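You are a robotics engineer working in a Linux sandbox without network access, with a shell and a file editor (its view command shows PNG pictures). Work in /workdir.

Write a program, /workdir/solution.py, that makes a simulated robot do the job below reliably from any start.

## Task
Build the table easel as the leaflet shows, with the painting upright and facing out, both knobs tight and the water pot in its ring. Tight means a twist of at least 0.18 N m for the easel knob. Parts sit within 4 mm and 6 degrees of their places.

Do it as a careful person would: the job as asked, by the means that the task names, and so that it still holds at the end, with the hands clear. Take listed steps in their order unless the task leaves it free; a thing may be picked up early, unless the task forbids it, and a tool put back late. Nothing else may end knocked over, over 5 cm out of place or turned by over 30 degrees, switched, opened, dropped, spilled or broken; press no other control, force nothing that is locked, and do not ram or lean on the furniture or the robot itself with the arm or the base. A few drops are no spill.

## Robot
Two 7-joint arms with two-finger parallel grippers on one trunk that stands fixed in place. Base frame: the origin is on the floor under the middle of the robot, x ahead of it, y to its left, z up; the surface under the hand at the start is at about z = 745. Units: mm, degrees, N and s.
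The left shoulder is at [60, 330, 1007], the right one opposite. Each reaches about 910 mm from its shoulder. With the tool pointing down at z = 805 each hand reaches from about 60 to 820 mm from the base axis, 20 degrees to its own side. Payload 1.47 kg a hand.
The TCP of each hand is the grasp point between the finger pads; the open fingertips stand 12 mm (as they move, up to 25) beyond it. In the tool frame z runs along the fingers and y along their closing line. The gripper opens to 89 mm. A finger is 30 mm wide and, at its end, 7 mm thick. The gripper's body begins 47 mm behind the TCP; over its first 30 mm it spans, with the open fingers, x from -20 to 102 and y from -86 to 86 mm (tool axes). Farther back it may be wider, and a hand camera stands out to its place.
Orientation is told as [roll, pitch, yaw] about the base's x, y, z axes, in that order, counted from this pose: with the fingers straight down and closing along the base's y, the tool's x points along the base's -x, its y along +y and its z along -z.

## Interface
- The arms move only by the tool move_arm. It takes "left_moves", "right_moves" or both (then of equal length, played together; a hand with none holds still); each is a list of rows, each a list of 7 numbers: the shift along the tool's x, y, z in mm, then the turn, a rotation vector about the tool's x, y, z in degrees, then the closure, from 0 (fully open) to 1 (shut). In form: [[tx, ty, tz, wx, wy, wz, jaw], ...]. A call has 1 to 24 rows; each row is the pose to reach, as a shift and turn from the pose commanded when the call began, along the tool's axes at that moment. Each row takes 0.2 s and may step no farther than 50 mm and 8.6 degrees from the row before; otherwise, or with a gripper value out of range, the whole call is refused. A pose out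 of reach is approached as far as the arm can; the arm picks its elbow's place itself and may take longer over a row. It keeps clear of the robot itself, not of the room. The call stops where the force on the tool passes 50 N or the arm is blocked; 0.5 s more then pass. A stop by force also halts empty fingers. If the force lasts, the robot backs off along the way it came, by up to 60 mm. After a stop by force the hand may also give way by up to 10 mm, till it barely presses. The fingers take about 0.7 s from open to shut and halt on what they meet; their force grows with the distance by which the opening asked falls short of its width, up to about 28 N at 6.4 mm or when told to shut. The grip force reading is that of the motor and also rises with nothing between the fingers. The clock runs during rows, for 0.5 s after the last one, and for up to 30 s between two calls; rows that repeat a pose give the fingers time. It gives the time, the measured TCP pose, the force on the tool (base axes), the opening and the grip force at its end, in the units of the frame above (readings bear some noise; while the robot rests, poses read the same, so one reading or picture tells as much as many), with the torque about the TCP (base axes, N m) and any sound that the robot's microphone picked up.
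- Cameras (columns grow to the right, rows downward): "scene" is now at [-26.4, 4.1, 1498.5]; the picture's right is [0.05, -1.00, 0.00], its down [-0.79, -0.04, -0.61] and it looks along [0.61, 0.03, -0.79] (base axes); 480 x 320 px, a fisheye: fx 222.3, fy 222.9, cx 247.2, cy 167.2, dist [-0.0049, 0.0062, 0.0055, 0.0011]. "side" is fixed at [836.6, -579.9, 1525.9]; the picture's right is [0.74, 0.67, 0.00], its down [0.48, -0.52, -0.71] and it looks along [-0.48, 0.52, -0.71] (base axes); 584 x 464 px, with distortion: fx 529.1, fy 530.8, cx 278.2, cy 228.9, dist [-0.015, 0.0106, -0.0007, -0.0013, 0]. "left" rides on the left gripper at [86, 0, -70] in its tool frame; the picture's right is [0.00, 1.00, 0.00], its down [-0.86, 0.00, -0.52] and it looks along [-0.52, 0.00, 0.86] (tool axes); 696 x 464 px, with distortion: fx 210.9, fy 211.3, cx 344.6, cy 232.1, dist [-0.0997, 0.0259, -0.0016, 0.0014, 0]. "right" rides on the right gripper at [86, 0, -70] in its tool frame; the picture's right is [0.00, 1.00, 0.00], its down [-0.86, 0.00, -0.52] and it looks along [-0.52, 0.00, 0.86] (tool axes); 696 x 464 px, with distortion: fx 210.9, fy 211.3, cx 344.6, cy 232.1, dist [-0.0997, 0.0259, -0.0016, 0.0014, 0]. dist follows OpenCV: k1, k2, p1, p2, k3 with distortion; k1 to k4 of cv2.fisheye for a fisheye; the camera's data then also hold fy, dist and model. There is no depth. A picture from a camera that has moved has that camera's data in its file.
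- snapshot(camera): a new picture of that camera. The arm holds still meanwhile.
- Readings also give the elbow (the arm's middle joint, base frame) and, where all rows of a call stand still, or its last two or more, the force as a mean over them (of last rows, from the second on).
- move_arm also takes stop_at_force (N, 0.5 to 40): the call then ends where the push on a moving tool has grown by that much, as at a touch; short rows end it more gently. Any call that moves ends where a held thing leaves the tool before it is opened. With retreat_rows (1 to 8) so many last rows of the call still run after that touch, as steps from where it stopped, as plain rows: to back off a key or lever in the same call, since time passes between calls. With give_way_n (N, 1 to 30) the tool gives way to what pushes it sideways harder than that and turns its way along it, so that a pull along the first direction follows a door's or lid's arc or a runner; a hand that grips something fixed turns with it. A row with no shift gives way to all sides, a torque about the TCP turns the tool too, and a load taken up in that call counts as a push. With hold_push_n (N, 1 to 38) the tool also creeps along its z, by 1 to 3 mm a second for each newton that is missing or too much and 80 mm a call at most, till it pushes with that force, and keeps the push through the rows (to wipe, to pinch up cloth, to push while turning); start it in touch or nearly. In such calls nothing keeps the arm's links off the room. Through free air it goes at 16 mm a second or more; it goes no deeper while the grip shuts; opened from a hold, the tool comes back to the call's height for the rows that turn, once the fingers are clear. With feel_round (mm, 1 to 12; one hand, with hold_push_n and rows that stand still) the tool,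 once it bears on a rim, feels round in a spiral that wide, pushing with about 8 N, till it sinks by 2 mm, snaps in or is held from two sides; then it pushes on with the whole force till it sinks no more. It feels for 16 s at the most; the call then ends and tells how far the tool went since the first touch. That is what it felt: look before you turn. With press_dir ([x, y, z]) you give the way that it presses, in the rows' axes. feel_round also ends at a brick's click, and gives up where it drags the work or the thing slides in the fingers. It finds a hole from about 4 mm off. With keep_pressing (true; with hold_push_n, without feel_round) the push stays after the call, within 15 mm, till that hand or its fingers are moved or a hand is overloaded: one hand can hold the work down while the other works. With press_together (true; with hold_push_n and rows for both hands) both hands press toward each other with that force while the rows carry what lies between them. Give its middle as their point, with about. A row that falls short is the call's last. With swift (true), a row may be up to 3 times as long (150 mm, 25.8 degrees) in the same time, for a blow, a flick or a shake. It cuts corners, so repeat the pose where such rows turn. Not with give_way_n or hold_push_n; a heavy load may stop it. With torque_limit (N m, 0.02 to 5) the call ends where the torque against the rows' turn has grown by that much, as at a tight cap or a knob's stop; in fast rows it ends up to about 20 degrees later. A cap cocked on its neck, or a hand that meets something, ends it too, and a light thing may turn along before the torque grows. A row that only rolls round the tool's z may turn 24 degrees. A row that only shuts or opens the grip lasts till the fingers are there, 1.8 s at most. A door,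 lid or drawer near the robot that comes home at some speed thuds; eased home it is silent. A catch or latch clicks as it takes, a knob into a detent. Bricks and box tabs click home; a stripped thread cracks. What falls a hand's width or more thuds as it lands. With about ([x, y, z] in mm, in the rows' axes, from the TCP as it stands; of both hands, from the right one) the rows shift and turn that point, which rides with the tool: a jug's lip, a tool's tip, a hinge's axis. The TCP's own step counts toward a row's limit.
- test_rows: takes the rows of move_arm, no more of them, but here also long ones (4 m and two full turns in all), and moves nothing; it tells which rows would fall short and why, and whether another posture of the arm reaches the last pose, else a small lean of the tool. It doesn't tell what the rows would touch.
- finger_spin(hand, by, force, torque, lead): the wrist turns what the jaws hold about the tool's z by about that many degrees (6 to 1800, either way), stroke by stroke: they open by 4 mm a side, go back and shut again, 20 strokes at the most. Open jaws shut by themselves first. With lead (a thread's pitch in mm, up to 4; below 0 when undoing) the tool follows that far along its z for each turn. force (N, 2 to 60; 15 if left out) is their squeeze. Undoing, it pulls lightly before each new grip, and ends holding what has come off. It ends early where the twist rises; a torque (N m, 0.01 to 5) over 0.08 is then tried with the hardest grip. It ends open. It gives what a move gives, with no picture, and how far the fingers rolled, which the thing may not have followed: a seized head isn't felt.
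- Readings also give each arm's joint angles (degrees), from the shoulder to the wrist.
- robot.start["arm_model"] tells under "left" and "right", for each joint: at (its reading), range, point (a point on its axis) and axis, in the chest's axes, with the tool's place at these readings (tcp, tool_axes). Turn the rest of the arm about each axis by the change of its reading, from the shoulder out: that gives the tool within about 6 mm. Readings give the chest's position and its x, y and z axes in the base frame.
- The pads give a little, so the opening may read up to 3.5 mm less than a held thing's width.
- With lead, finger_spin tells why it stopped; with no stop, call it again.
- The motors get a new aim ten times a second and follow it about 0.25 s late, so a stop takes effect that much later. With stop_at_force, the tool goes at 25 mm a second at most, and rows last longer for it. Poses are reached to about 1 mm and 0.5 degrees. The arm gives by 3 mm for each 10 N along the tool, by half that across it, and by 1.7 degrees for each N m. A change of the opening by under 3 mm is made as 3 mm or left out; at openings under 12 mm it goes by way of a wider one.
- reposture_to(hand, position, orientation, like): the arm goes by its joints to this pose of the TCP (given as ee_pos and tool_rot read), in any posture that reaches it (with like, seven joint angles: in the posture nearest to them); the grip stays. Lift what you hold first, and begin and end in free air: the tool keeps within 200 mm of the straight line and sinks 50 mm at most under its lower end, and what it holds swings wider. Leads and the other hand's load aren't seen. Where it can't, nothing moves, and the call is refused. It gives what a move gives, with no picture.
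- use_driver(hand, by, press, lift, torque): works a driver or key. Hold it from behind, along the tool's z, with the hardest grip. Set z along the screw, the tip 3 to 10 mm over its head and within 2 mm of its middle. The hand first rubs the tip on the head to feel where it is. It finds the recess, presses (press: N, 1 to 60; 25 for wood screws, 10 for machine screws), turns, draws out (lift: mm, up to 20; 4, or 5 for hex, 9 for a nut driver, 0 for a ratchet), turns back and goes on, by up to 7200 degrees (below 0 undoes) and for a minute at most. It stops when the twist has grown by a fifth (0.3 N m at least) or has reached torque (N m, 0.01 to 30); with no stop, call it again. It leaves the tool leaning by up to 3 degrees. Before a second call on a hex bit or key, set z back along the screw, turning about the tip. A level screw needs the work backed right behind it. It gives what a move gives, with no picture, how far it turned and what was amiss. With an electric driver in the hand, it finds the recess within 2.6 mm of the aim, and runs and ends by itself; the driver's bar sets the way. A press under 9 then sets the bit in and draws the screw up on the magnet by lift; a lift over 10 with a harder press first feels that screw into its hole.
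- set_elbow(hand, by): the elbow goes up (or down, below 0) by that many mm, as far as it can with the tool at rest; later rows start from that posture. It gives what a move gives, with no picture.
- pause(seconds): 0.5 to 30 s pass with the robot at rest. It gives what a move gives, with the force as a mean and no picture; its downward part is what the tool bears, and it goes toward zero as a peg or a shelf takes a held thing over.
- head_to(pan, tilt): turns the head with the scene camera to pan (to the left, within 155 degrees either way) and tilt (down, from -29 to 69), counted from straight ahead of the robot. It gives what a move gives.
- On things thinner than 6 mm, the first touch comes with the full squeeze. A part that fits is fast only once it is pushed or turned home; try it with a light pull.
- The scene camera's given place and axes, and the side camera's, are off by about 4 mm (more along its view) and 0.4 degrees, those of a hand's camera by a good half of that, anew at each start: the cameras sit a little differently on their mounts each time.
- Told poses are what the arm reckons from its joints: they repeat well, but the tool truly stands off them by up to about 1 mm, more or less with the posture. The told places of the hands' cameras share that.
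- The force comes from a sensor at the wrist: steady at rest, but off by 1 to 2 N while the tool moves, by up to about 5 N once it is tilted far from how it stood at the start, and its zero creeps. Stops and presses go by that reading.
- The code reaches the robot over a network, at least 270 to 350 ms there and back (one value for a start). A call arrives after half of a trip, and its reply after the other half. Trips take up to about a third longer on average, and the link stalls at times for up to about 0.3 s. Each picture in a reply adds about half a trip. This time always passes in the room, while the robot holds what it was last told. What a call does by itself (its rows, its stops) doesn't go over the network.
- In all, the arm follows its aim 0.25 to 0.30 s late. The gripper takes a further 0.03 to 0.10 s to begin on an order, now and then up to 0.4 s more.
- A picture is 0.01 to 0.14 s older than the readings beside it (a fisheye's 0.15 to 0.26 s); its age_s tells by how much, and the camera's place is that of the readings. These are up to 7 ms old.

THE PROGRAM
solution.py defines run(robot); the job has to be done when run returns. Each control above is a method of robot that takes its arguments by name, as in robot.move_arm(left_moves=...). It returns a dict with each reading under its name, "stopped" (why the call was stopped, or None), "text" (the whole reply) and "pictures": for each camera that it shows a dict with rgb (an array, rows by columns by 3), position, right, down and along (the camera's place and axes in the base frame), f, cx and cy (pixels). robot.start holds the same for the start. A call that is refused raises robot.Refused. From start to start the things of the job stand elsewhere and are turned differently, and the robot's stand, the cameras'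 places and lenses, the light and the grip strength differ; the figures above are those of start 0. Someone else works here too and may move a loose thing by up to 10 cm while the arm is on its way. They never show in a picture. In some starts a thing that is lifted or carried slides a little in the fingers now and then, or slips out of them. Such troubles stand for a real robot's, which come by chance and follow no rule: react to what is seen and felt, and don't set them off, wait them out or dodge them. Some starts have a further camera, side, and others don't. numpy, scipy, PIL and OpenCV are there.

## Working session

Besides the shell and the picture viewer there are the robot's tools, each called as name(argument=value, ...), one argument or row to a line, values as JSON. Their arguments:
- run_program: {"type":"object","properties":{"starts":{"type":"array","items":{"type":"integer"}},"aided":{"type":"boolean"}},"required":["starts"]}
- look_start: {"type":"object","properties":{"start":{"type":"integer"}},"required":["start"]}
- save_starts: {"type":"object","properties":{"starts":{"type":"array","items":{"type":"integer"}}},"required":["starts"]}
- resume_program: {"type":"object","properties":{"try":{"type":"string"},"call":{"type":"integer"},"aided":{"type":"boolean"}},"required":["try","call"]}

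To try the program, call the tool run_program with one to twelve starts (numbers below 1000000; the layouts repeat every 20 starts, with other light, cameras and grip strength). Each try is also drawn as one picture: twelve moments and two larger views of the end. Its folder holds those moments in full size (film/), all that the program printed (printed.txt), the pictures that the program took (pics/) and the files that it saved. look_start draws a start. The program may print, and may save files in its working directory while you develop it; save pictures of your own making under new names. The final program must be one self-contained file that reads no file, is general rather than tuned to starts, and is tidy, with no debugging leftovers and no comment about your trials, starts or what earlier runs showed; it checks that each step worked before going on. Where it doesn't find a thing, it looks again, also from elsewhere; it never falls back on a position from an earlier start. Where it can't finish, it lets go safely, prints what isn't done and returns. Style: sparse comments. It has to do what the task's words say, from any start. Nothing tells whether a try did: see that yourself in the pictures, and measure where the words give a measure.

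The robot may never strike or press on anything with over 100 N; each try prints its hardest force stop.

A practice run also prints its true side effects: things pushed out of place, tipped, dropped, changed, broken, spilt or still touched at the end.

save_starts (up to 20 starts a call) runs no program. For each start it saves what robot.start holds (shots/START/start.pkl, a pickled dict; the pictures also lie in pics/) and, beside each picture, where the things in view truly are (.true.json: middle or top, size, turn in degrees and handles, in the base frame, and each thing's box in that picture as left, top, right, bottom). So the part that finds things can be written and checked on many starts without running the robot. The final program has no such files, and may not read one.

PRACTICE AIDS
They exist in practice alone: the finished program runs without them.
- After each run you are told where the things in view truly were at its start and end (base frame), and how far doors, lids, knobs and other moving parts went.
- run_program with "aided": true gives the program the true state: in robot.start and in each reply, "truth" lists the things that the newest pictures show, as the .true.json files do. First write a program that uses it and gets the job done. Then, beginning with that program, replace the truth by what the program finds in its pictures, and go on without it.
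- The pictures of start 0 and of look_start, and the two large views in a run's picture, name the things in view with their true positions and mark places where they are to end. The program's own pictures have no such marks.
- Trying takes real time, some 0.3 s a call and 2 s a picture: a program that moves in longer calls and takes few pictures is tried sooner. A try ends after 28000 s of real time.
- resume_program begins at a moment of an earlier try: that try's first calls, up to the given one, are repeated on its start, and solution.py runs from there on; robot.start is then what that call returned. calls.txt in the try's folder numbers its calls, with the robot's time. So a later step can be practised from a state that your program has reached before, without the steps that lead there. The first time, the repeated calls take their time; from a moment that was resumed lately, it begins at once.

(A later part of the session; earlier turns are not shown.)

run_program(
  starts=[0,1,2,3,4,5,6,7,8,9],
  aided=true,
)

```text
start 0: the program ran to its end; ended at 40 s after 22 calls; force stops 0; side effects: none; picture: runs/012_start0/film.png
truly, at the start (base frame, mm): easel base middle [444.0, -14.0, 759.0], turned 176.0 degrees; easel upright middle [525.0, 290.0, 872.0], turned -90.0 degrees; riser block middle [524.0, 339.0, 764.0], turned -116.0 degrees; easel upright middle [525.0, 220.0, 872.0], turned -90.0 degrees; riser block middle [500.0, 145.0, 764.0], turned -39.0 degrees; canvas ledge middle [408.0, 277.0, 765.0], turned -180.0 degrees; flower painting middle [520.0, -260.0, 813.0], turned -90.0 degrees; clamp bar middle [403.0, -378.0, 767.0], turned 86.0 degrees; head rail middle [290.0, 221.0, 766.0], turned -90.0 degrees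; blue water pot middle [367.0, -207.0, 771.0], turned 101.0 degrees; easel knob middle [489.0, -377.0, 765.0], turned -10.0 degrees; easel knob middle [272.0, -422.0, 757.0], turned -166.0 degrees; easel fittings board middle [410.0, -260.0, 758.0], turned -90.0 degrees; easel parts board middle [410.0, 221.0, 761.0], turned -90.0 degrees; yellow t-shirt middle [555.0, -586.0, 773.0], its own corners (two of the hem, then the upper outer ends) [[492.0, -568.0, 747.0], [521.0, -655.0, 747.0], [551.0, -682.0, 746.0], [511.0, -504.0, 746.0]], the middle of its top edge [655.0, -607.0, 747.0], 20% lying open; easel leaflet middle [706.0, -83.0, 878.0], turned -82.0 degrees
truly, at the end (base frame, mm): easel base middle [444.0, -14.0, 759.0], turned 176.0 degrees; easel upright middle [525.0, 290.0, 872.0], turned -90.0 degrees; riser block middle [524.0, 339.0, 764.0], turned -116.0 degrees; easel upright middle [525.0, 220.0, 872.0], turned -90.0 degrees; riser block middle [500.0, 145.0, 764.0], turned -39.0 degrees; canvas ledge middle [408.0, 277.0, 765.0], turned -180.0 degrees; flower painting middle [520.0, -260.0, 813.0], turned -90.0 degrees; clamp bar middle [403.0, -378.0, 767.0], turned 86.0 degrees; head rail middle [290.0, 221.0, 766.0], turned -90.0 degrees; blue water pot middle [367.0, -207.0, 771.0], turned 101.0 degrees; easel knob middle [489.0, -377.0, 765.0], turned -10.0 degrees; easel knob middle [272.0, -422.0, 757.0], turned -166.0 degrees; easel fittings board middle [410.0, -260.0, 758.0], turned -90.0 degrees; easel parts board middle [410.0, 221.0, 761.0], turned -90.0 degrees; yellow t-shirt middle [555.0, -586.0, 773.0], its own corners (two of the hem, then the upper outer ends) [[492.0, -568.0, 747.0], [521.0, -655.0, 747.0], [551.0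, -682.0, 746.0], [511.0, -504.0, 746.0]], the middle of its top edge [655.0, -607.0, 747.0], 20% lying open
left [ -7.6 -44.3   5.3 140.7   3.8  83.3  -4.2] [-104.8  303.2 1253.1]
   [ -7.6 -44.2   5.2 140.7   3.8  83.3  -4.2] [-104.8  303.2 1253.1] None 7.9 [ 0.  -0.9 -0.5]
7.9 elbow [ 320.   329.1 1044.5] [   0.1    0.1 -180. ] F [0.1 0.  0.1] M [0.   0.01 0.  ] w 88.7 0.0 left hand out of reach, approached as far as the arm can: row 1 
right [ 14.2 -44.8  -9.8 140.5  -6.7  83.9   8.2] [-102.  -380.  1250.9]
   [ 14.3 -44.7  -9.8 140.4  -6.7  83.9   8.1] [-102.1 -380.  1252. ] None 16.1 [-0.1  0.2  0. ]
16.1 elbow [ 319.9 -329.8 1045. ] [ -0.2   0.  179.9] F [ 0.  -0.1 -0.1] M [ 0.01 -0.01 -0.01] w 88.7 0.1 right hand out of reach, approached as far as the arm can: row 1 
left 0 [ -2.2 -29.4  31.9 127.1  15.4  78.7  23.3] [ -44.   298.  1284.2] [ 340.3  110.4 1045.1]
left 1 [-5.2 15.8 34.4 87.1 -8.9 79.7 29.7] [ 183.8  311.9 1277.1] [ 560.4  109.4 1045.4]
left 2 [-23.5   4.5  21.1  99.2  -1.5  76.5  -2.1] [ 133.   340.9 1295.1] [ 560.7  358.6 1044.8]
left 3 [-25.2 -40.8  13.7 138.    9.2  81.9 -16. ] [ -73.1  254.  1262.1] [ 340.6  358.8 1044.2]
right 0 [ 22.3 -24.6  13.  127.4   5.6  76.8  33. ] [ -14.  -348.1 1295. ] [ 340.  -109.4 1044.4]
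right 1 [16.4 13.8  8.4 86.9 -1.9 79.5 25.1] [ 172.9 -289.  1279. ] [ 561.  -110.3 1045.4]
right 2 [-0.2  4.1 -3.5 99.3  0.4 76.6 -3.7] [ 133.1 -332.8 1296. ] [ 559.5 -360.2 1045.5]
right 3 [  0.4 -39.7  -4.7 138.4  -2.9  81.   -2.7] [ -87.  -335.1 1266.1] [ 339.6 -359.9 1043.6]
real 9835.630389213562 40.68807053565979

start 1: the program ran to its end; ended at 40 s after 22 calls; force stops 0; side effects: none; picture: runs/012_start1/film.png
truly, at the start (base frame, mm): easel base middle [447.0, -33.0, 759.0], turned -98.0 degrees; easel upright middle [508.0, 286.0, 872.0], turned -91.0 degrees; riser block middle [493.0, 381.0, 756.0], turned -97.0 degrees; easel upright middle [507.0, 216.0, 872.0], turned -91.0 degrees; riser block middle [319.0, 151.0, 764.0], turned 123.0 degrees; canvas ledge middle [398.0, 332.0, 765.0], turned -82.0 degrees; flower painting middle [492.0, -262.0, 813.0], turned -91.0 degrees; clamp bar middle [402.0, -261.0, 773.0], turned -91.0 degrees; head rail middle [272.0, 220.0, 766.0], turned -91.0 degrees; blue water pot middle [322.0, -217.0, 771.0], turned 143.0 degrees; easel knob middle [272.0, -421.0, 757.0], turned 152.0 degrees; easel knob middle [331.0, -416.0, 757.0], turned -159.0 degrees; easel fittings board middle [382.0, -261.0, 758.0], turned -91.0 degrees; easel parts board middle [392.0, 218.0, 761.0], turned -91.0 degrees; easel leaflet middle [752.0, 45.0, 878.0], turned -94.0 degrees
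truly, at the end (base frame, mm): easel base middle [447.0, -33.0, 759.0], turned -98.0 degrees; easel upright middle [508.0, 286.0, 872.0], turned -91.0 degrees; riser block middle [493.0, 381.0, 756.0], turned -97.0 degrees; easel upright middle [507.0, 216.0, 872.0], turned -91.0 degrees; riser block middle [319.0, 151.0, 764.0], turned 123.0 degrees; canvas ledge middle [398.0, 332.0, 765.0], turned -82.0 degrees; flower painting middle [492.0, -262.0, 813.0], turned -91.0 degrees; clamp bar middle [402.0, -261.0, 773.0], turned -91.0 degrees; head rail middle [272.0, 220.0, 766.0], turned -91.0 degrees; blue water pot middle [322.0, -217.0, 771.0], turned 143.0 degrees; easel knob middle [272.0, -421.0, 757.0], turned 152.0 degrees; easel knob middle [331.0, -416.0, 757.0], turned -159.0 degrees; easel fittings board middle [382.0, -261.0, 758.0], turned -91.0 degrees; easel parts board middle [392.0, 218.0, 761.0], turned -91.0 degrees; yellow t-shirt middle [555.0, -586.0, 773.0], its own corners (two of the hem, then the upper outer ends) [[492.0, -568.0, 747.0], [521.0, -655.0, 747.0], [551.0, -682.0, 746.0], [511.0, -504.0, 746.0]], the middle of its top edge [655.0, -607.0, 747.0], 20% lying open
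left [ -9.  -44.4   6.1 140.6   4.4  83.5  -4.8] [-105.2  298.1 1253. ]
   [ -8.9 -44.3   6.1 140.6   4.3  83.5  -4.9] [-105.2  298.1 1253. ] None 7.9 [-0.2 -0.3  0. ]
7.9 elbow [ 319.8  329.7 1045. ] [   0.     0.1 -179.9] F [ 0.2 -0.2  0.5] M [0.02 0.04 0.  ] w 88.8 0.1 left hand out of reach, approached as far as the arm can: row 1 
right [ 20.6 -45.4 -14.1 140.1 -10.   84.7  11.6] [ -97. -403. 1249.]
   [ 11.6 -44.2  -7.9 140.3  -5.6  83.9   6.3] [-102.  -371.1 1253. ] None 15.9 [ 0.1 -0.5 -0.1]
15.9 elbow [ 320.1 -330.5 1044.9] [   0.1   -0.3 -179.8] F [0.1 0.  0.1] M [-0.02  0.    0.  ] w 88.8 0.0 right hand out of reach, approached as far as the arm can: row 1 
left 0 [ -3.4 -29.8  33.1 127.   15.9  79.   23.1] [ -45.  295. 1283.] [ 339.7  109.4 1044.8]
left 1 [-6.4 16.1 36.  87.1 -9.5 79.9 30.3] [ 185.   312.9 1277.1] [ 560.   109.5 1045.2]
left 2 [-25.2   4.3  22.7  99.3  -1.6  76.5  -2.1] [ 131.9  342.1 1296.1] [ 559.5  359.7 1045.3]
left 3 [-28.1 -41.4  15.6 137.9  10.4  82.4 -17.5] [ -71.1  243.9 1260. ] [ 340.   359.7 1044.8]
right 0 [ 19.5 -24.8  15.1 127.1   6.5  77.4  31.6] [ -17.  -343.  1293.8] [ 340.1 -111.  1045.4]
right 1 [14.1 13.8 11.2 87.4 -2.7 79.3 25.4] [ 173.9 -291.1 1278.9] [ 560.  -111.5 1043.6]
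right 2 [-2.6  4.2 -1.  99.2  0.1 76.7 -3.8] [ 134.  -333.9 1294.9] [ 559.9 -360.7 1044.9]
right 3 [ -3.5 -39.2  -1.8 137.8  -1.2  81.4  -4.8] [ -84.  -322.9 1266.9] [ 339.9 -359.7 1045.4]
real 9825.516755342484 42.70116567611694

start 2: the program ran to its end; ended at 43 s after 22 calls; force stops 0; side effects: none; picture: runs/012_start2/film.png
truly, at the start (base frame, mm): easel base middle [456.0, -10.0, 759.0], turned 82.0 degrees; easel upright middle [575.0, 290.0, 872.0], turned -90.0 degrees; riser block middle [482.0, 300.0, 764.0], turned 89.0 degrees; easel upright middle [575.0, 220.0, 872.0], turned -90.0 degrees; riser block middle [485.0, 209.0, 764.0], turned 16.0 degrees; canvas ledge middle [422.0, 220.0, 765.0], turned -90.0 degrees; flower painting middle [570.0, -260.0, 813.0], turned -90.0 degrees; clamp bar middle [425.0, -333.0, 767.0], turned -90.0 degrees; head rail middle [340.0, 220.0, 766.0], turned -90.0 degrees; blue water pot middle [322.0, -204.0, 771.0], turned 132.0 degrees; easel knob middle [489.0, -417.0, 757.0], turned 159.0 degrees; easel knob middle [329.0, -427.0, 757.0], turned 77.0 degrees; easel parts board middle [460.0, 220.0, 761.0], turned -90.0 degrees; easel fittings board middle [460.0, -260.0, 758.0], turned -90.0 degrees; easel leaflet middle [798.0, -7.0, 878.0], turned -72.0 degrees
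truly, at the end (base frame, mm): easel base middle [456.0, -10.0, 759.0], turned 82.0 degrees; easel upright middle [575.0, 290.0, 872.0], turned -90.0 degrees; riser block middle [482.0, 300.0, 764.0], turned 89.0 degrees; easel upright middle [575.0, 220.0, 872.0], turned -90.0 degrees; riser block middle [485.0, 209.0, 764.0], turned 16.0 degrees; canvas ledge middle [422.0, 220.0, 765.0], turned -90.0 degrees; flower painting middle [570.0, -260.0, 813.0], turned -90.0 degrees; clamp bar middle [425.0, -333.0, 767.0], turned -90.0 degrees; head rail middle [340.0, 220.0, 766.0], turned -90.0 degrees; blue water pot middle [322.0, -204.0, 771.0], turned 132.0 degrees; easel knob middle [489.0, -417.0, 757.0], turned 159.0 degrees; easel knob middle [329.0, -427.0, 757.0], turned 77.0 degrees; easel fittings board middle [460.0, -260.0, 758.0], turned -90.0 degrees; easel parts board middle [460.0, 220.0, 761.0], turned -90.0 degrees; yellow t-shirt middle [605.0, -586.0, 773.0], its own corners (two of the hem, then the upper outer ends) [[542.0, -568.0, 747.0], [571.0, -655.0, 747.0], [601.0, -682.0, 746.0], [561.0, -503.0, 746.0]], the middle of its top edge [705.0, -607.0, 747.0], 20% lying open
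left [  4.4 -44.2  -3.  140.7  -2.1  83.1   2.7] [-106.1  345.1 1254.1]
   [  4.4 -44.2  -3.  140.7  -2.1  83.2   2.7] [-106.1  345.1 1254.1] None 7.9 [0.2 0.2 0.1]
7.9 elbow [ 320.2  330.2 1045.1] [   0.     0.3 -179.8] F [0.2 0.  0. ] M [0.   0.02 0.  ] w 88.8 0.1 left hand out of reach, approached as far as the arm can: row 1 
right [ 11.4 -44.5  -7.9 140.6  -5.5  83.5   6.4] [-104.  -369.9 1252. ]
   [ 11.5 -44.5  -7.9 140.6  -5.5  83.6   6.3] [-102.7 -370.1 1253. ] None 15.8 [ 0.2 -0.2 -0.3]
15.8 elbow [ 320.2 -330.2 1044.7] [   0.     0.1 -179.9] F [-0.1 -0.1  0.2] M [ 0.   -0.02  0.  ] w 88.8 0.2 right hand out of reach, approached as far as the arm can: row 1 
left 0 [ 11.8 -26.3  21.3 127.5   9.4  77.1  29.3] [ -27.9  328.9 1291. ] [ 340.5  110.8 1044.8]
left 1 [ 7.4 14.1 19.1 87.3 -4.5 79.5 26.9] [ 176.1  297.  1278.9] [ 559.5  109.9 1045.4]
left 2 [-9.5  4.3  6.4 99.  -0.4 76.8 -2.9] [ 134.  336. 1295.] [ 560.3  359.1 1045.3]
left 3 [ -9.8 -39.1   2.5 137.9   1.7  81.4  -8. ] [ -82.1  303.  1266.9] [ 340.3  360.4 1045.2]
right 0 [ 19.3 -25.   15.5 127.3   6.5  77.   31.8] [ -18.  -343.  1293.9] [ 340.1 -109.7 1045. ]
right 1 [13.8 13.6 11.5 87.3 -2.8 79.3 25.5] [ 172.9 -290.9 1280. ] [ 560.  -110.3 1045.8]
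right 2 [-2.8  4.1 -0.7 99.3  0.1 76.5 -3.6] [ 133.  -333.9 1295.9] [ 559.9 -360.1 1044.9]
right 3 [ -3.7 -39.3  -1.7 137.9  -1.   81.3  -5. ] [ -84.9 -322.2 1266.9] [ 339.9 -359.6 1045.7]
real 9825.829352378845 43.68727421760559

start 3: the program ran to its end; ended at 40 s after 22 calls; force stops 0; side effects: none; picture: runs/012_start3/film.png
truly, at the start (base frame, mm): easel base middle [531.0, 23.0, 759.0], turned -99.0 degrees; easel upright middle [621.0, 335.0, 872.0], turned -95.0 degrees; riser block middle [505.0, 410.0, 761.0], turned 23.0 degrees; easel upright middle [616.0, 265.0, 872.0], turned -95.0 degrees; riser block middle [571.0, 262.0, 764.0], turned -163.0 degrees; canvas ledge middle [463.0, 278.0, 765.0], turned -95.0 degrees; flower painting middle [626.0, -205.0, 813.0], turned -90.0 degrees; clamp bar middle [537.0, -206.0, 773.0], turned -90.0 degrees; head rail middle [381.0, 285.0, 766.0], turned -95.0 degrees; blue water pot middle [459.0, -199.0, 771.0], turned -96.0 degrees; easel knob middle [704.0, -255.0, 757.0], turned 155.0 degrees; easel knob middle [387.0, -256.0, 765.0], turned -109.0 degrees; easel parts board middle [501.0, 275.0, 761.0], turned -95.0 degrees; easel fittings board middle [516.0, -206.0, 758.0], turned -90.0 degrees; easel leaflet middle [813.0, 38.0, 878.0], turned -86.0 degrees
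truly, at the end (base frame, mm): easel base middle [531.0, 23.0, 759.0], turned -99.0 degrees; easel upright middle [621.0, 335.0, 872.0], turned -95.0 degrees; riser block middle [505.0, 410.0, 761.0], turned 23.0 degrees; easel upright middle [616.0, 265.0, 872.0], turned -95.0 degrees; riser block middle [571.0, 262.0, 764.0], turned -163.0 degrees; canvas ledge middle [463.0, 278.0, 765.0], turned -95.0 degrees; flower painting middle [626.0, -205.0, 813.0], turned -90.0 degrees; clamp bar middle [537.0, -206.0, 773.0], turned -90.0 degrees; head rail middle [381.0, 285.0, 766.0], turned -95.0 degrees; blue water pot middle [459.0, -199.0, 771.0], turned -96.0 degrees; easel knob middle [704.0, -255.0, 757.0], turned 155.0 degrees; easel knob middle [387.0, -256.0, 765.0], turned -109.0 degrees; easel parts board middle [501.0, 275.0, 761.0], turned -95.0 degrees; easel fittings board middle [516.0, -206.0, 758.0], turned -90.0 degrees
left [ -8.7 -44.3   6.  140.6   4.2  83.5  -4.9] [-105.2  299.1 1252.9]
   [ -8.7 -44.3   5.9 140.5   4.1  83.5  -5.1] [-103.9  299.8 1252.9] None 7.9 [-0.1  0.3  0.3]
7.9 elbow [ 319.9  330.3 1045.3] [  0.    0.1 179.8] F [ 0.1  0.  -0.3] M [0.   0.02 0.01] w 88.8 0.1 left hand out of reach, approached as far as the arm can: row 1 
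right [  5.6 -44.1  -3.9 140.5  -2.5  83.4   3. ] [-105.1 -350.  1254.2]
   [  5.6 -44.   -3.9 140.5  -2.6  83.4   3. ] [-105.1 -350.  1254.2] None 15.8 [-0.2  0.5  0.1]
15.8 elbow [ 319.8 -329.5 1045.1] [  -0.2    0.  -179.9] F [0.3 0.1 0.1] M [-0.01  0.05  0.  ] w 88.8 0.1 right hand out of reach, approached as far as the arm can: row 1 
left 0 [ -3.3 -29.6  33.  126.7  15.7  79.1  23. ] [ -45.   295.  1283.1] [ 339.6  109.3 1045.5]
left 1 [-6.2 16.2 35.8 87.  -9.6 79.9 30. ] [ 185.   313.1 1276.9] [ 560.4  109.5 1044.7]
left 2 [-24.9   4.4  22.4  99.3  -1.6  76.5  -2.5] [ 133.1  341.8 1295.2] [ 559.9  359.8 1044.8]
left 3 [-26.2 -41.1  14.3 137.9   9.5  82.1 -16.7] [ -73.   249.9 1260.8] [ 340.1  359.3 1044.9]
right 0 [ 13.1 -25.9  20.2 127.4   8.9  77.3  29.5] [ -25.9 -331.  1291.8] [ 340.  -110.8 1044.6]
right 1 [ 8.5 13.8 17.8 87.5 -4.2 79.4 26.6] [ 175. -297. 1280.] [ 558.8 -110.2 1045.9]
right 2 [-8.3  4.2  5.1 99.1 -0.3 76.7 -3.2] [ 134.1 -336.1 1295.1] [ 560.1 -359.6 1044.9]
right 3 [ -8.7 -39.2   1.8 137.8   1.1  81.4  -7.4] [ -82.9 -307.  1267. ] [ 339.7 -360.2 1045.4]
real 9838.646020412445 42.8346643447876

start 4: the program ran to its end; ended at 40 s after 22 calls; force stops 0; side effects: none; picture: runs/012_start4/film.png
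truly, at the start (base frame, mm): easel base middle [446.0, 12.0, 759.0], turned -105.0 degrees; easel upright middle [618.0, 368.0, 872.0], turned -88.0 degrees; riser block middle [534.0, 327.0, 764.0], turned 97.0 degrees; easel upright middle [620.0, 298.0, 872.0], turned -88.0 degrees; riser block middle [614.0, 249.0, 764.0], turned 82.0 degrees; canvas ledge middle [467.0, 293.0, 765.0], turned -88.0 degrees; flower painting middle [648.0, -252.0, 813.0], turned -89.0 degrees; clamp bar middle [559.0, -253.0, 773.0], turned -89.0 degrees; head rail middle [385.0, 290.0, 766.0], turned -88.0 degrees; blue water pot middle [496.0, -190.0, 771.0], turned 93.0 degrees; easel knob middle [408.0, -272.0, 765.0], turned 137.0 degrees; easel knob middle [345.0, -312.0, 757.0], turned -103.0 degrees; easel parts board middle [505.0, 294.0, 761.0], turned -88.0 degrees; easel fittings board middle [538.0, -253.0, 758.0], turned -89.0 degrees
truly, at the end (base frame, mm): easel base middle [446.0, 12.0, 759.0], turned -105.0 degrees; easel upright middle [618.0, 368.0, 872.0], turned -88.0 degrees; riser block middle [534.0, 327.0, 764.0], turned 97.0 degrees; easel upright middle [620.0, 298.0, 872.0], turned -88.0 degrees; riser block middle [614.0, 249.0, 764.0], turned 82.0 degrees; canvas ledge middle [467.0, 293.0, 765.0], turned -88.0 degrees; flower painting middle [648.0, -252.0, 813.0], turned -89.0 degrees; clamp bar middle [559.0, -253.0, 773.0], turned -89.0 degrees; head rail middle [385.0, 290.0, 766.0], turned -88.0 degrees; blue water pot middle [496.0, -190.0, 771.0], turned 93.0 degrees; easel knob middle [408.0, -272.0, 765.0], turned 137.0 degrees; easel knob middle [345.0, -312.0, 757.0], turned -103.0 degrees; easel parts board middle [505.0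, 294.0, 761.0], turned -88.0 degrees; easel fittings board middle [538.0, -253.0, 758.0], turned -89.0 degrees
left [ -6.4 -43.9   4.2 140.4   3.2  83.5  -3.8] [-104.1  308.  1253.9]
   [ -6.3 -44.1   4.2 140.5   3.1  83.6  -3.9] [-105.1  308.1 1254. ] None 7.7 [-0.3 -0.1  0.4]
7.7 elbow [ 319.7  329.9 1045.4] [  0.2   0.  179.8] F [-0.2  0.1 -0.1] M [-0.01 -0.02  0.  ] w 88.9 0.2 left hand out of reach, approached as far as the arm can: row 1 
right [  8.7 -44.1  -6.  140.4  -4.2  83.6   5. ] [-103.8 -361.  1254.1]
   [  8.7 -44.1  -6.  140.4  -4.2  83.6   5. ] [-103.8 -361.  1254.1] None 15.4 [ 0.4 -0.1  0.2]
15.4 elbow [ 320.4 -330.1 1045.2] [  0.1   0.  179.9] F [0.1 0.  0.1] M [0.01 0.   0.  ] w 88.9 0.2 right hand out of reach, approached as far as the arm can: row 1 
left 0 [  0.5 -28.4  30.  126.9  13.9  78.6  24.6] [ -40.   304.9 1286.2] [ 340.7  110.6 1045.5]
left 1 [-2.7 15.4 31.4 87.2 -8.2 79.8 29.3] [ 182.  308. 1278.] [ 559.5  109.7 1045.3]
left 2 [-20.8   4.3  18.1  99.1  -1.5  76.8  -2.5] [ 133.1  340.1 1295. ] [ 559.8  360.5 1046. ]
left 3 [-23.4 -40.7  12.4 137.9   8.   82.  -15.1] [ -75.   259.1 1262.9] [ 339.4  359.9 1045.3]
right 0 [ 16.5 -25.4  17.6 127.3   7.6  77.2  30.8] [ -21.9 -337.9 1293.1] [ 340.1 -110.9 1045.1]
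right 1 [11.5 13.7 14.4 87.2 -3.5 79.5 26.2] [ 173.9 -293.9 1280. ] [ 559.5 -109.9 1046.6]
right 2 [-5.2  4.3  2.  99.  -0.2 76.7 -3.1] [ 134.1 -335.  1295. ] [ 560.4 -358.9 1045. ]
right 3 [ -6.  -39.   -0.1 137.7  -0.1  81.3  -6. ] [ -82.9 -314.9 1268.1] [ 340.9 -360.2 1045.7]
real 9809.994893550873 39.96317005157471

start 5: the program ran to its end; ended at 42 s after 22 calls; force stops 0; side effects: none; picture: runs/012_start5/film.png
truly, at the start (base frame, mm): easel base middle [526.0, -74.0, 759.0], turned -96.0 degrees; easel upright middle [625.0, 240.0, 872.0], turned -90.0 degrees; riser block middle [599.0, 303.0, 761.0], turned -80.0 degrees; easel upright middle [625.0, 170.0, 872.0], turned -90.0 degrees; riser block middle [555.0, 150.0, 764.0], turned -90.0 degrees; canvas ledge middle [472.0, 170.0, 765.0], turned -90.0 degrees; flower painting middle [629.0, -305.0, 813.0], turned -90.0 degrees; clamp bar middle [540.0, -305.0, 773.0], turned -90.0 degrees; head rail middle [390.0, 170.0, 766.0], turned -90.0 degrees; blue water pot middle [475.0, -261.0, 771.0], turned 101.0 degrees; easel knob middle [336.0, -373.0, 757.0], turned 178.0 degrees; easel knob middle [560.0, -456.0, 757.0], turned -173.0 degrees; easel fittings board middle [519.0, -306.0, 758.0], turned -90.0 degrees; easel parts board middle [510.0, 170.0, 761.0], turned -90.0 degrees
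truly, at the end (base frame, mm): easel base middle [526.0, -74.0, 759.0], turned -96.0 degrees; easel upright middle [625.0, 240.0, 872.0], turned -90.0 degrees; riser block middle [599.0, 303.0, 761.0], turned -80.0 degrees; easel upright middle [625.0, 170.0, 872.0], turned -90.0 degrees; riser block middle [555.0, 150.0, 764.0], turned -90.0 degrees; canvas ledge middle [472.0, 170.0, 765.0], turned -90.0 degrees; flower painting middle [629.0, -305.0, 813.0], turned -90.0 degrees; clamp bar middle [540.0, -305.0, 773.0], turned -90.0 degrees; head rail middle [390.0, 170.0, 766.0], turned -90.0 degrees; blue water pot middle [475.0, -261.0, 771.0], turned 101.0 degrees; easel knob middle [336.0, -373.0, 757.0], turned 178.0 degrees; easel knob middle [560.0, -456.0, 757.0], turned -173.0 degrees; easel fittings board middle [519.0, -306.0, 758.0], turned -90.0 degrees; easel parts board middle [510.0, 170.0, 761.0], turned -90.0 degrees
left [ -6.  -44.    4.3 140.4   2.9  83.5  -3.3] [-104.1  308.9 1254. ]
   [ -6.  -43.9   4.3 140.3   2.8  83.6  -3.4] [-104.1  308.9 1254. ] None 7.8 [ 0.1 -0.7  0.6]
7.8 elbow [ 320.1  329.3 1045.6] [ -0.2  -0.1 179.8] F [-0.1  0.1 -0.1] M [ 0.   -0.01  0.  ] w 88.9 0.0 left hand out of reach, approached as far as the arm can: row 1 
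right [ 20.4 -45.7 -13.8 140.5 -10.   84.3  11.4] [ -99.1 -402.  1248.2]
   [  6.4 -44.2  -4.3 140.7  -3.2  83.3   3.9] [-105.1 -352.9 1254. ] None 16.0 [-0.1  0.3 -0.3]
16.0 elbow [ 319.9 -329.7 1044.7] [  0.2   0.2 179.8] F [-0.6  0.  -0.1] M [ 0.  -0.1  0. ] w 88.9 0.1 right hand out of reach, approached as far as the arm can: row 1 
left 0 [  0.9 -28.3  29.7 126.9  13.8  78.5  24.6] [ -38.9  305.1 1287.1] [ 340.5  110.3 1045. ]
left 1 [-2.3 15.5 30.9 86.7 -8.  80.1 28.9] [ 182.9  308.  1277. ] [ 560.3  110.2 1046.2]
left 2 [-20.2   4.5  17.8  99.1  -1.5  76.7  -2.3] [ 134.1  340.  1295. ] [ 560.4  358.6 1044.6]
left 3 [-22.6 -40.2  11.9 137.6   7.6  82.1 -14.6] [ -74.1  262.  1264. ] [ 340.5  359.8 1046. ]
right 0 [ 14.1 -25.9  19.3 127.5   8.5  77.1  29.9] [ -24.8 -334.2 1292. ] [ 340.2 -111.3 1044.7]
right 1 [ 9.5 13.7 16.7 87.5 -3.9 79.2 26.5] [ 173.8 -296.2 1280.1] [ 559.2 -109.7 1046. ]
right 2 [-7.3  4.2  4.1 99.2 -0.2 76.6 -3.1] [ 132.8 -336.  1294.9] [ 560.6 -359.1 1045.2]
right 3 [ -7.8 -39.5   1.2 138.3   0.9  80.9  -6.9] [ -85. -309. 1266.] [ 340.1 -359.5 1044. ]
real 9825.943412065506 42.544081926345825

start 6: the program ran to its end; ended at 44 s after 22 calls; force stops 0; side effects: none; picture: runs/012_start6/film.png
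truly, at the start (base frame, mm): easel base middle [464.0, 4.0, 759.0], turned -88.0 degrees; easel upright middle [567.0, 297.0, 872.0], turned -93.0 degrees; riser block middle [550.0, 355.0, 762.0], turned 85.0 degrees; easel upright middle [564.0, 227.0, 872.0], turned -93.0 degrees; riser block middle [541.0, 154.0, 764.0], turned 118.0 degrees; canvas ledge middle [411.0, 235.0, 765.0], turned -93.0 degrees; flower painting middle [570.0, -260.0, 813.0], turned -90.0 degrees; clamp bar middle [471.0, -291.0, 773.0], turned -89.0 degrees; head rail middle [329.0, 239.0, 766.0], turned -93.0 degrees; blue water pot middle [370.0, -228.0, 771.0], turned 105.0 degrees; easel knob middle [297.0, -283.0, 759.0], turned -88.0 degrees; easel knob middle [445.0, -402.0, 757.0], turned -77.0 degrees; easel parts board middle [449.0, 233.0, 761.0], turned -93.0 degrees; easel fittings board middle [460.0, -260.0, 758.0], turned -90.0 degrees
truly, at the end (base frame, mm): easel base middle [464.0, 4.0, 759.0], turned -88.0 degrees; easel upright middle [567.0, 297.0, 872.0], turned -93.0 degrees; riser block middle [550.0, 355.0, 762.0], turned 85.0 degrees; easel upright middle [564.0, 227.0, 872.0], turned -93.0 degrees; riser block middle [541.0, 154.0, 764.0], turned 118.0 degrees; canvas ledge middle [411.0, 235.0, 765.0], turned -93.0 degrees; flower painting middle [570.0, -260.0, 813.0], turned -90.0 degrees; clamp bar middle [471.0, -291.0, 773.0], turned -89.0 degrees; head rail middle [329.0, 239.0, 766.0], turned -93.0 degrees; blue water pot middle [370.0, -228.0, 771.0], turned 105.0 degrees; easel knob middle [297.0, -283.0, 759.0], turned -88.0 degrees; easel knob middle [445.0, -402.0, 757.0], turned -77.0 degrees; easel fittings board middle [460.0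, -260.0, 758.0], turned -90.0 degrees; easel parts board middle [449.0, 233.0, 761.0], turned -93.0 degrees; yellow t-shirt middle [605.0, -586.0, 773.0], its own corners (two of the hem, then the upper outer ends) [[542.0, -568.0, 747.0], [571.0, -655.0, 747.0], [601.0, -682.0, 746.0], [561.0, -504.0, 746.0]], the middle of its top edge [705.0, -607.0, 747.0], 20% lying open
left [  7.5 -44.   -5.3 140.5  -3.6  83.5   4.1] [-103.9  356.8 1254.1]
   [  7.5 -44.   -5.4 140.5  -3.6  83.5   4. ] [-103.9  356.8 1254.1] None 7.9 [ 0.   0.5 -0.5]
7.9 elbow [ 320.   330.5 1044.5] [  0.2  -0.1 179.9] F [0.1 0.  0. ] M [0.   0.03 0.  ] w 88.7 0.0 left hand out of reach, approached as far as the arm can: row 1 
right [  9.3 -44.4  -6.5 140.5  -4.5  83.6   5. ] [-103.9 -362.9 1253. ]
   [  9.3 -44.3  -6.5 140.5  -4.5  83.6   4.9] [-103.9 -362.9 1253. ] None 16.0 [-0.2 -0.8  0. ]
16.0 elbow [ 319.8 -330.8 1045. ] [  -0.1    0.  -179.8] F [0.3 0.1 0.4] M [-0.01  0.03 -0.01] w 88.7 0.1 right hand out of reach, approached as far as the arm can: row 1 
left 0 [ 15.3 -25.5  18.5 127.3   8.3  77.3  30.2] [ -23.   335.1 1292.9] [ 339.6  109.6 1044.9]
left 1 [10.4 13.9 15.5 87.1 -3.5 79.5 26.1] [ 175.2  295.  1279. ] [ 559.8  109.6 1046.1]
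left 2 [-6.4  4.3  3.  99.   0.  76.8 -3.4] [ 134.2  334.9 1295.2] [ 559.9  359.8 1044.6]
left 3 [ -6.9 -39.2   0.5 138.    0.5  81.3  -6.6] [ -83.   312.1 1266.8] [ 339.9  359.6 1044.8]
right 0 [ 18.2 -25.3  16.  127.3   7.   77.1  31. ] [ -19.9 -341.  1292.8] [ 340.6 -111.4 1045.9]
right 1 [13.1 13.7 12.5 87.3 -3.  79.2 25.5] [ 173.  -291.9 1280. ] [ 560.  -110.  1045.5]
right 2 [-3.5  4.1  0.2 99.2 -0.1 76.7 -3.3] [ 133.1 -334.1 1295.1] [ 559.8 -359.1 1045.3]
right 3 [ -4.4 -39.3  -1.3 137.9  -0.8  81.4  -5.3] [ -84.  -320.  1266.9] [ 340.1 -360.4 1045.6]
real 9809.345826864243 42.56835174560547

start 7: the program ran to its end; ended at 43 s after 22 calls; force stops 0; side effects: none; picture: runs/012_start7/film.png
truly, at the start (base frame, mm): easel base middle [556.0, -26.0, 759.0], turned -77.0 degrees; easel upright middle [675.0, 290.0, 872.0], turned -90.0 degrees; riser block middle [676.0, 386.0, 756.0], turned 33.0 degrees; easel upright middle [675.0, 220.0, 872.0], turned -90.0 degrees; riser block middle [683.0, 162.0, 764.0], turned 33.0 degrees; canvas ledge middle [544.0, 295.0, 765.0], turned -90.0 degrees; flower painting middle [670.0, -260.0, 813.0], turned -90.0 degrees; clamp bar middle [581.0, -260.0, 773.0], turned -90.0 degrees; head rail middle [440.0, 220.0, 766.0], turned -90.0 degrees; blue water pot middle [448.0, -207.0, 771.0], turned -148.0 degrees; easel knob middle [516.0, -321.0, 765.0], turned -117.0 degrees; easel knob middle [494.0, -422.0, 757.0], turned 52.0 degrees; easel fittings board middle [560.0, -260.0, 758.0], turned -90.0 degrees; easel parts board middle [560.0, 220.0, 761.0], turned -90.0 degrees
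truly, at the end (base frame, mm): easel base middle [556.0, -26.0, 759.0], turned -77.0 degrees; easel upright middle [675.0, 290.0, 872.0], turned -90.0 degrees; riser block middle [676.0, 386.0, 756.0], turned 33.0 degrees; easel upright middle [675.0, 220.0, 872.0], turned -90.0 degrees; riser block middle [683.0, 162.0, 764.0], turned 33.0 degrees; canvas ledge middle [544.0, 295.0, 765.0], turned -90.0 degrees; flower painting middle [670.0, -260.0, 813.0], turned -90.0 degrees; clamp bar middle [581.0, -260.0, 773.0], turned -90.0 degrees; head rail middle [440.0, 220.0, 766.0], turned -90.0 degrees; blue water pot middle [448.0, -207.0, 771.0], turned -148.0 degrees; easel knob middle [516.0, -321.0, 765.0], turned -117.0 degrees; easel knob middle [494.0, -422.0, 757.0], turned 52.0 degrees; easel fittings board middle [560.0, -260.0, 758.0], turned -90.0 degrees; easel parts board middle [560.0, 220.0, 761.0], turned -90.0 degrees
left [ -0.7 -43.8   0.4 140.5   0.4  83.2  -0.5] [-105.   327.9 1254.9]
   [ -0.6 -43.8   0.4 140.5   0.4  83.2  -0.5] [-105.   327.9 1254.9] None 7.8 [ 0.7 -0.4 -0.1]
7.8 elbow [ 320.7  329.6 1044.9] [  0.1   0.  179.9] F [ 0.  -0.1 -0.1] M [ 0.01 -0.01  0.  ] w 88.8 0.0 left hand out of reach, approached as far as the arm can: row 1 
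right [ 20.2 -45.7 -13.6 140.4  -9.7  84.5  11.6] [ -99.1 -401.  1248. ]
   [  6.4 -44.   -4.3 140.5  -3.   83.5   3.5] [-103.9 -352.  1254.1] None 15.8 [-0.3  0.4 -0.1]
15.8 elbow [ 319.7 -329.6 1044.9] [   0.    -0.1 -179.9] F [-0.5 -0.1 -0.2] M [ 0.02 -0.07  0.  ] w 88.8 0.2 right hand out of reach, approached as far as the arm can: row 1 
left 0 [  6.6 -27.   25.2 127.2  11.6  77.7  26.8] [ -32.9  318.  1290. ] [ 340.8  110.4 1044.9]
left 1 [ 2.8 14.4 24.5 87.4 -5.9 79.4 27.7] [ 178.   302.  1279.1] [ 559.6  109.8 1045.2]
left 2 [-14.4   4.3  11.5  99.1  -0.8  76.6  -2.9] [ 133.9  338.1 1295. ] [ 560.4  359.2 1045. ]
left 3 [-15.6 -39.5   6.7 137.9   4.5  81.5 -11.2] [ -79.   285.1 1266. ] [ 340.2  360.1 1045.2]
right 0 [ 14.  -25.7  19.5 127.2   8.5  77.4  29.7] [ -23.8 -333.1 1291.9] [ 340.2 -111.  1045.2]
right 1 [ 9.4 14.1 16.9 87.1 -4.1 79.6 26.4] [ 175.9 -295.  1279.1] [ 560.  -110.2 1045.6]
right 2 [-7.5  4.3  4.3 99.  -0.4 76.8 -3.2] [ 134.  -336.1 1294.9] [ 560.  -359.5 1045. ]
right 3 [ -7.9 -39.1   1.3 137.8   0.8  81.4  -7.1] [ -83.  -309.1 1267.1] [ 340.  -360.  1045.5]
real 9821.577641248703 44.228429317474365

start 8: the program ran to its end; ended at 40 s after 22 calls; force stops 0; side effects: none; picture: runs/012_start8/film.png
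truly, at the start (base frame, mm): easel base middle [399.0, -72.0, 759.0], turned 103.0 degrees; easel upright middle [575.0, 240.0, 872.0], turned -90.0 degrees; riser block middle [565.0, 300.0, 761.0], turned 76.0 degrees; easel upright middle [575.0, 170.0, 872.0], turned -90.0 degrees; riser block middle [388.0, 115.0, 764.0], turned 99.0 degrees; canvas ledge middle [419.0, 240.0, 765.0], turned -82.0 degrees; flower painting middle [570.0, -310.0, 813.0], turned -90.0 degrees; clamp bar middle [481.0, -310.0, 773.0], turned -90.0 degrees; head rail middle [340.0, 170.0, 766.0], turned -90.0 degrees; blue water pot middle [374.0, -256.0, 771.0], turned -170.0 degrees; easel knob middle [291.0, -338.0, 757.0], turned 11.0 degrees; easel knob middle [513.0, -459.0, 757.0], turned 61.0 degrees; easel fittings board middle [460.0, -310.0, 758.0], turned -90.0 degrees; easel parts board middle [460.0, 170.0, 761.0], turned -90.0 degrees
truly, at the end (base frame, mm): easel base middle [399.0, -72.0, 759.0], turned 103.0 degrees; easel upright middle [575.0, 240.0, 872.0], turned -90.0 degrees; riser block middle [565.0, 300.0, 761.0], turned 76.0 degrees; easel upright middle [575.0, 170.0, 872.0], turned -90.0 degrees; riser block middle [388.0, 115.0, 764.0], turned 99.0 degrees; canvas ledge middle [419.0, 240.0, 765.0], turned -82.0 degrees; flower painting middle [570.0, -310.0, 813.0], turned -90.0 degrees; clamp bar middle [481.0, -310.0, 773.0], turned -90.0 degrees; head rail middle [340.0, 170.0, 766.0], turned -90.0 degrees; blue water pot middle [374.0, -256.0, 771.0], turned -170.0 degrees; easel knob middle [291.0, -338.0, 757.0], turned 11.0 degrees; easel knob middle [513.0, -459.0, 757.0], turned 61.0 degrees; easel fittings board middle [460.0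, -310.0, 758.0], turned -90.0 degrees; easel parts board middle [460.0, 170.0, 761.0], turned -90.0 degrees
left [ -7.8 -44.2   5.3 140.5   3.7  83.3  -4.5] [-104.1  302.9 1253.9]
   [ -7.7 -44.1   5.3 140.5   3.7  83.3  -4.6] [-104.1  302.9 1253.9] None 7.9 [ 0.8 -0.2 -0.2]
7.9 elbow [ 320.8  329.8 1044.8] [  0.    0.2 179.8] F [ 0.2  0.  -0.1] M [-0.01  0.04  0.01] w 88.7 0.2 left hand out of reach, approached as far as the arm can: row 1 
right [ 20.3 -45.7 -13.7 140.4  -9.9  84.5  11.5] [ -98.9 -402.1 1247.9]
   [  6.  -44.   -3.9 140.6  -2.9  83.4   3.2] [-104.9 -351.  1254. ] None 16.1 [-0.2  0.  -0.2]
16.1 elbow [ 319.8 -330.  1044.8] [   0.2    0.  -179.8] F [-0.2 -0.1  0. ] M [ 0.01 -0.04  0.  ] w 88.7 0.1 right hand out of reach, approached as far as the arm can: row 1 
left 0 [ -2.5 -29.4  32.3 126.9  15.4  78.8  23.1] [ -44.   297.2 1284. ] [ 340.2  109.4 1044.8]
left 1 [-5.4 16.  34.8 87.  -9.2 79.9 29.7] [ 185.   311.9 1277.1] [ 560.3  108.9 1045.3]
left 2 [-24.1   4.3  21.5  99.3  -1.5  76.5  -2.6] [ 132.9  341.1 1295. ] [ 559.9  360.2 1045.2]
left 3 [-25.2 -40.8  13.6 138.    9.   81.8 -16.3] [ -72.9  254.  1261.9] [ 340.3  359.9 1044.1]
right 0 [ 13.6 -25.9  19.9 127.4   8.7  77.3  29.6] [ -26.  -332.1 1292. ] [ 339.7 -110.8 1044.7]
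right 1 [ 8.9 14.2 17.3 86.9 -4.3 79.6 26.4] [ 176.9 -295.9 1279. ] [ 560.9 -110.5 1045.4]
right 2 [-8.1  4.1  4.7 99.2 -0.2 76.7 -3.4] [ 133.  -336.1 1296. ] [ 559.6 -360.6 1045.7]
right 3 [ -8.4 -39.3   1.5 137.9   1.   81.4  -7.4] [ -82.9 -307.  1267. ] [ 340.1 -360.6 1046. ]
real 9809.810595273972 39.542112827301025

start 9: the program ran to its end; ended at 43 s after 22 calls; force stops 0; side effects: none; picture: runs/012_start9/film.png
truly, at the start (base frame, mm): easel base middle [483.0, 73.0, 759.0], turned -95.0 degrees; easel upright middle [575.0, 390.0, 872.0], turned -90.0 degrees; riser block middle [488.0, 484.0, 756.0], turned -107.0 degrees; easel upright middle [575.0, 320.0, 872.0], turned -90.0 degrees; riser block middle [513.0, 271.0, 764.0], turned 8.0 degrees; canvas ledge middle [423.0, 348.0, 765.0], turned 87.0 degrees; flower painting middle [570.0, -160.0, 813.0], turned -90.0 degrees; clamp bar middle [508.0, -230.0, 772.0], turned 92.0 degrees; head rail middle [340.0, 320.0, 766.0], turned -90.0 degrees; blue water pot middle [485.0, -92.0, 771.0], turned 51.0 degrees; easel knob middle [392.0, -304.0, 757.0], turned -106.0 degrees; easel knob middle [638.0, -281.0, 757.0], turned -137.0 degrees; easel fittings board middle [460.0, -160.0, 758.0], turned -90.0 degrees; easel parts board middle [460.0, 320.0, 761.0], turned -90.0 degrees
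truly, at the end (base frame, mm): easel base middle [483.0, 73.0, 759.0], turned -95.0 degrees; easel upright middle [575.0, 390.0, 872.0], turned -90.0 degrees; riser block middle [488.0, 484.0, 756.0], turned -107.0 degrees; easel upright middle [575.0, 320.0, 872.0], turned -90.0 degrees; riser block middle [513.0, 271.0, 764.0], turned 8.0 degrees; canvas ledge middle [423.0, 348.0, 765.0], turned 87.0 degrees; flower painting middle [570.0, -160.0, 813.0], turned -90.0 degrees; clamp bar middle [508.0, -230.0, 772.0], turned 92.0 degrees; head rail middle [340.0, 320.0, 766.0], turned -90.0 degrees; blue water pot middle [485.0, -92.0, 771.0], turned 51.0 degrees; easel knob middle [392.0, -304.0, 757.0], turned -106.0 degrees; easel knob middle [638.0, -281.0, 757.0], turned -137.0 degrees; easel parts board middle [460.0, 320.0, 761.0], turned -90.0 degrees; easel fittings board middle [460.0, -160.0, 758.0], turned -90.0 degrees; yellow t-shirt middle [605.0, -486.0, 773.0], its own corners (two of the hem, then the upper outer ends) [[542.0, -468.0, 747.0], [571.0, -555.0, 747.0], [601.0, -582.0, 746.0], [561.0, -403.0, 746.0]], the middle of its top edge [705.0, -507.0, 747.0], 20% lying open
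left [ -8.4 -43.9   5.8 140.3   4.1  83.7  -4.5] [-103.1  300.  1254. ]
   [ -8.4 -44.2   5.7 140.5   4.1  83.5  -4.7] [-103.9  301.  1254.2] None 8.1 [-0.2  0.1  0.1]
8.1 elbow [ 319.8  330.1 1045.1] [   0.1    0.  -180. ] F [ 0.1 -0.2  0. ] M [0.04 0.02 0.  ] w 88.7 0.1 left hand out of reach, approached as far as the arm can: row 1 
right [ 22.2 -46.  -15.  140.4 -10.8  84.6  12.7] [ -97.  -408.9 1247. ]
   [ 12.1 -44.5  -8.4 140.5  -5.9  83.6   6.8] [-103.  -373.  1251.9] None 16.1 [ 0.3 -0.1 -0.4]
16.1 elbow [ 320.3 -330.1 1044.6] [   0.    0. -180.] F [-0.4  0.5 -0.3] M [-0.07 -0.05  0.  ] w 88.7 0.2 right hand out of reach, approached as far as the arm can: row 1 
left 0 [ -2.9 -29.6  32.5 126.9  15.6  79.   23.1] [ -43.8  296.2 1284.1] [ 339.9  110.4 1045.2]
left 1 [-5.8 15.9 35.2 87.2 -9.3 79.8 30.1] [ 183.9  311.8 1276.8] [ 559.8  109.7 1044.9]
left 2 [-24.3   4.6  22.   99.   -1.8  76.7  -2. ] [ 134.  342. 1295.] [ 560.5  358.9 1045. ]
left 3 [-26.4 -40.7  14.4 137.6   9.5  82.3 -16.6] [ -70.9  250.1 1262. ] [ 340.7  359.9 1045.5]
right 0 [ 20.1 -25.1  14.7 127.5   6.3  76.8  31.9] [ -18.  -344.1 1294.1] [ 340.  -110.7 1044.8]
right 1 [14.5 13.7 10.7 87.1 -2.5 79.4 25.3] [ 172.9 -290.9 1279. ] [ 560.6 -110.8 1046. ]
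right 2 [-2.   4.1 -1.4 99.2  0.1 76.6 -3.5] [ 132.9 -334.  1294.9] [ 560.  -359.3 1045.1]
right 3 [ -3.1 -39.3  -2.2 137.9  -1.4  81.3  -4.6] [ -85.  -323.9 1266.8] [ 340.3 -360.  1045.3]
real 9808.24269747734 41.15919876098633
```

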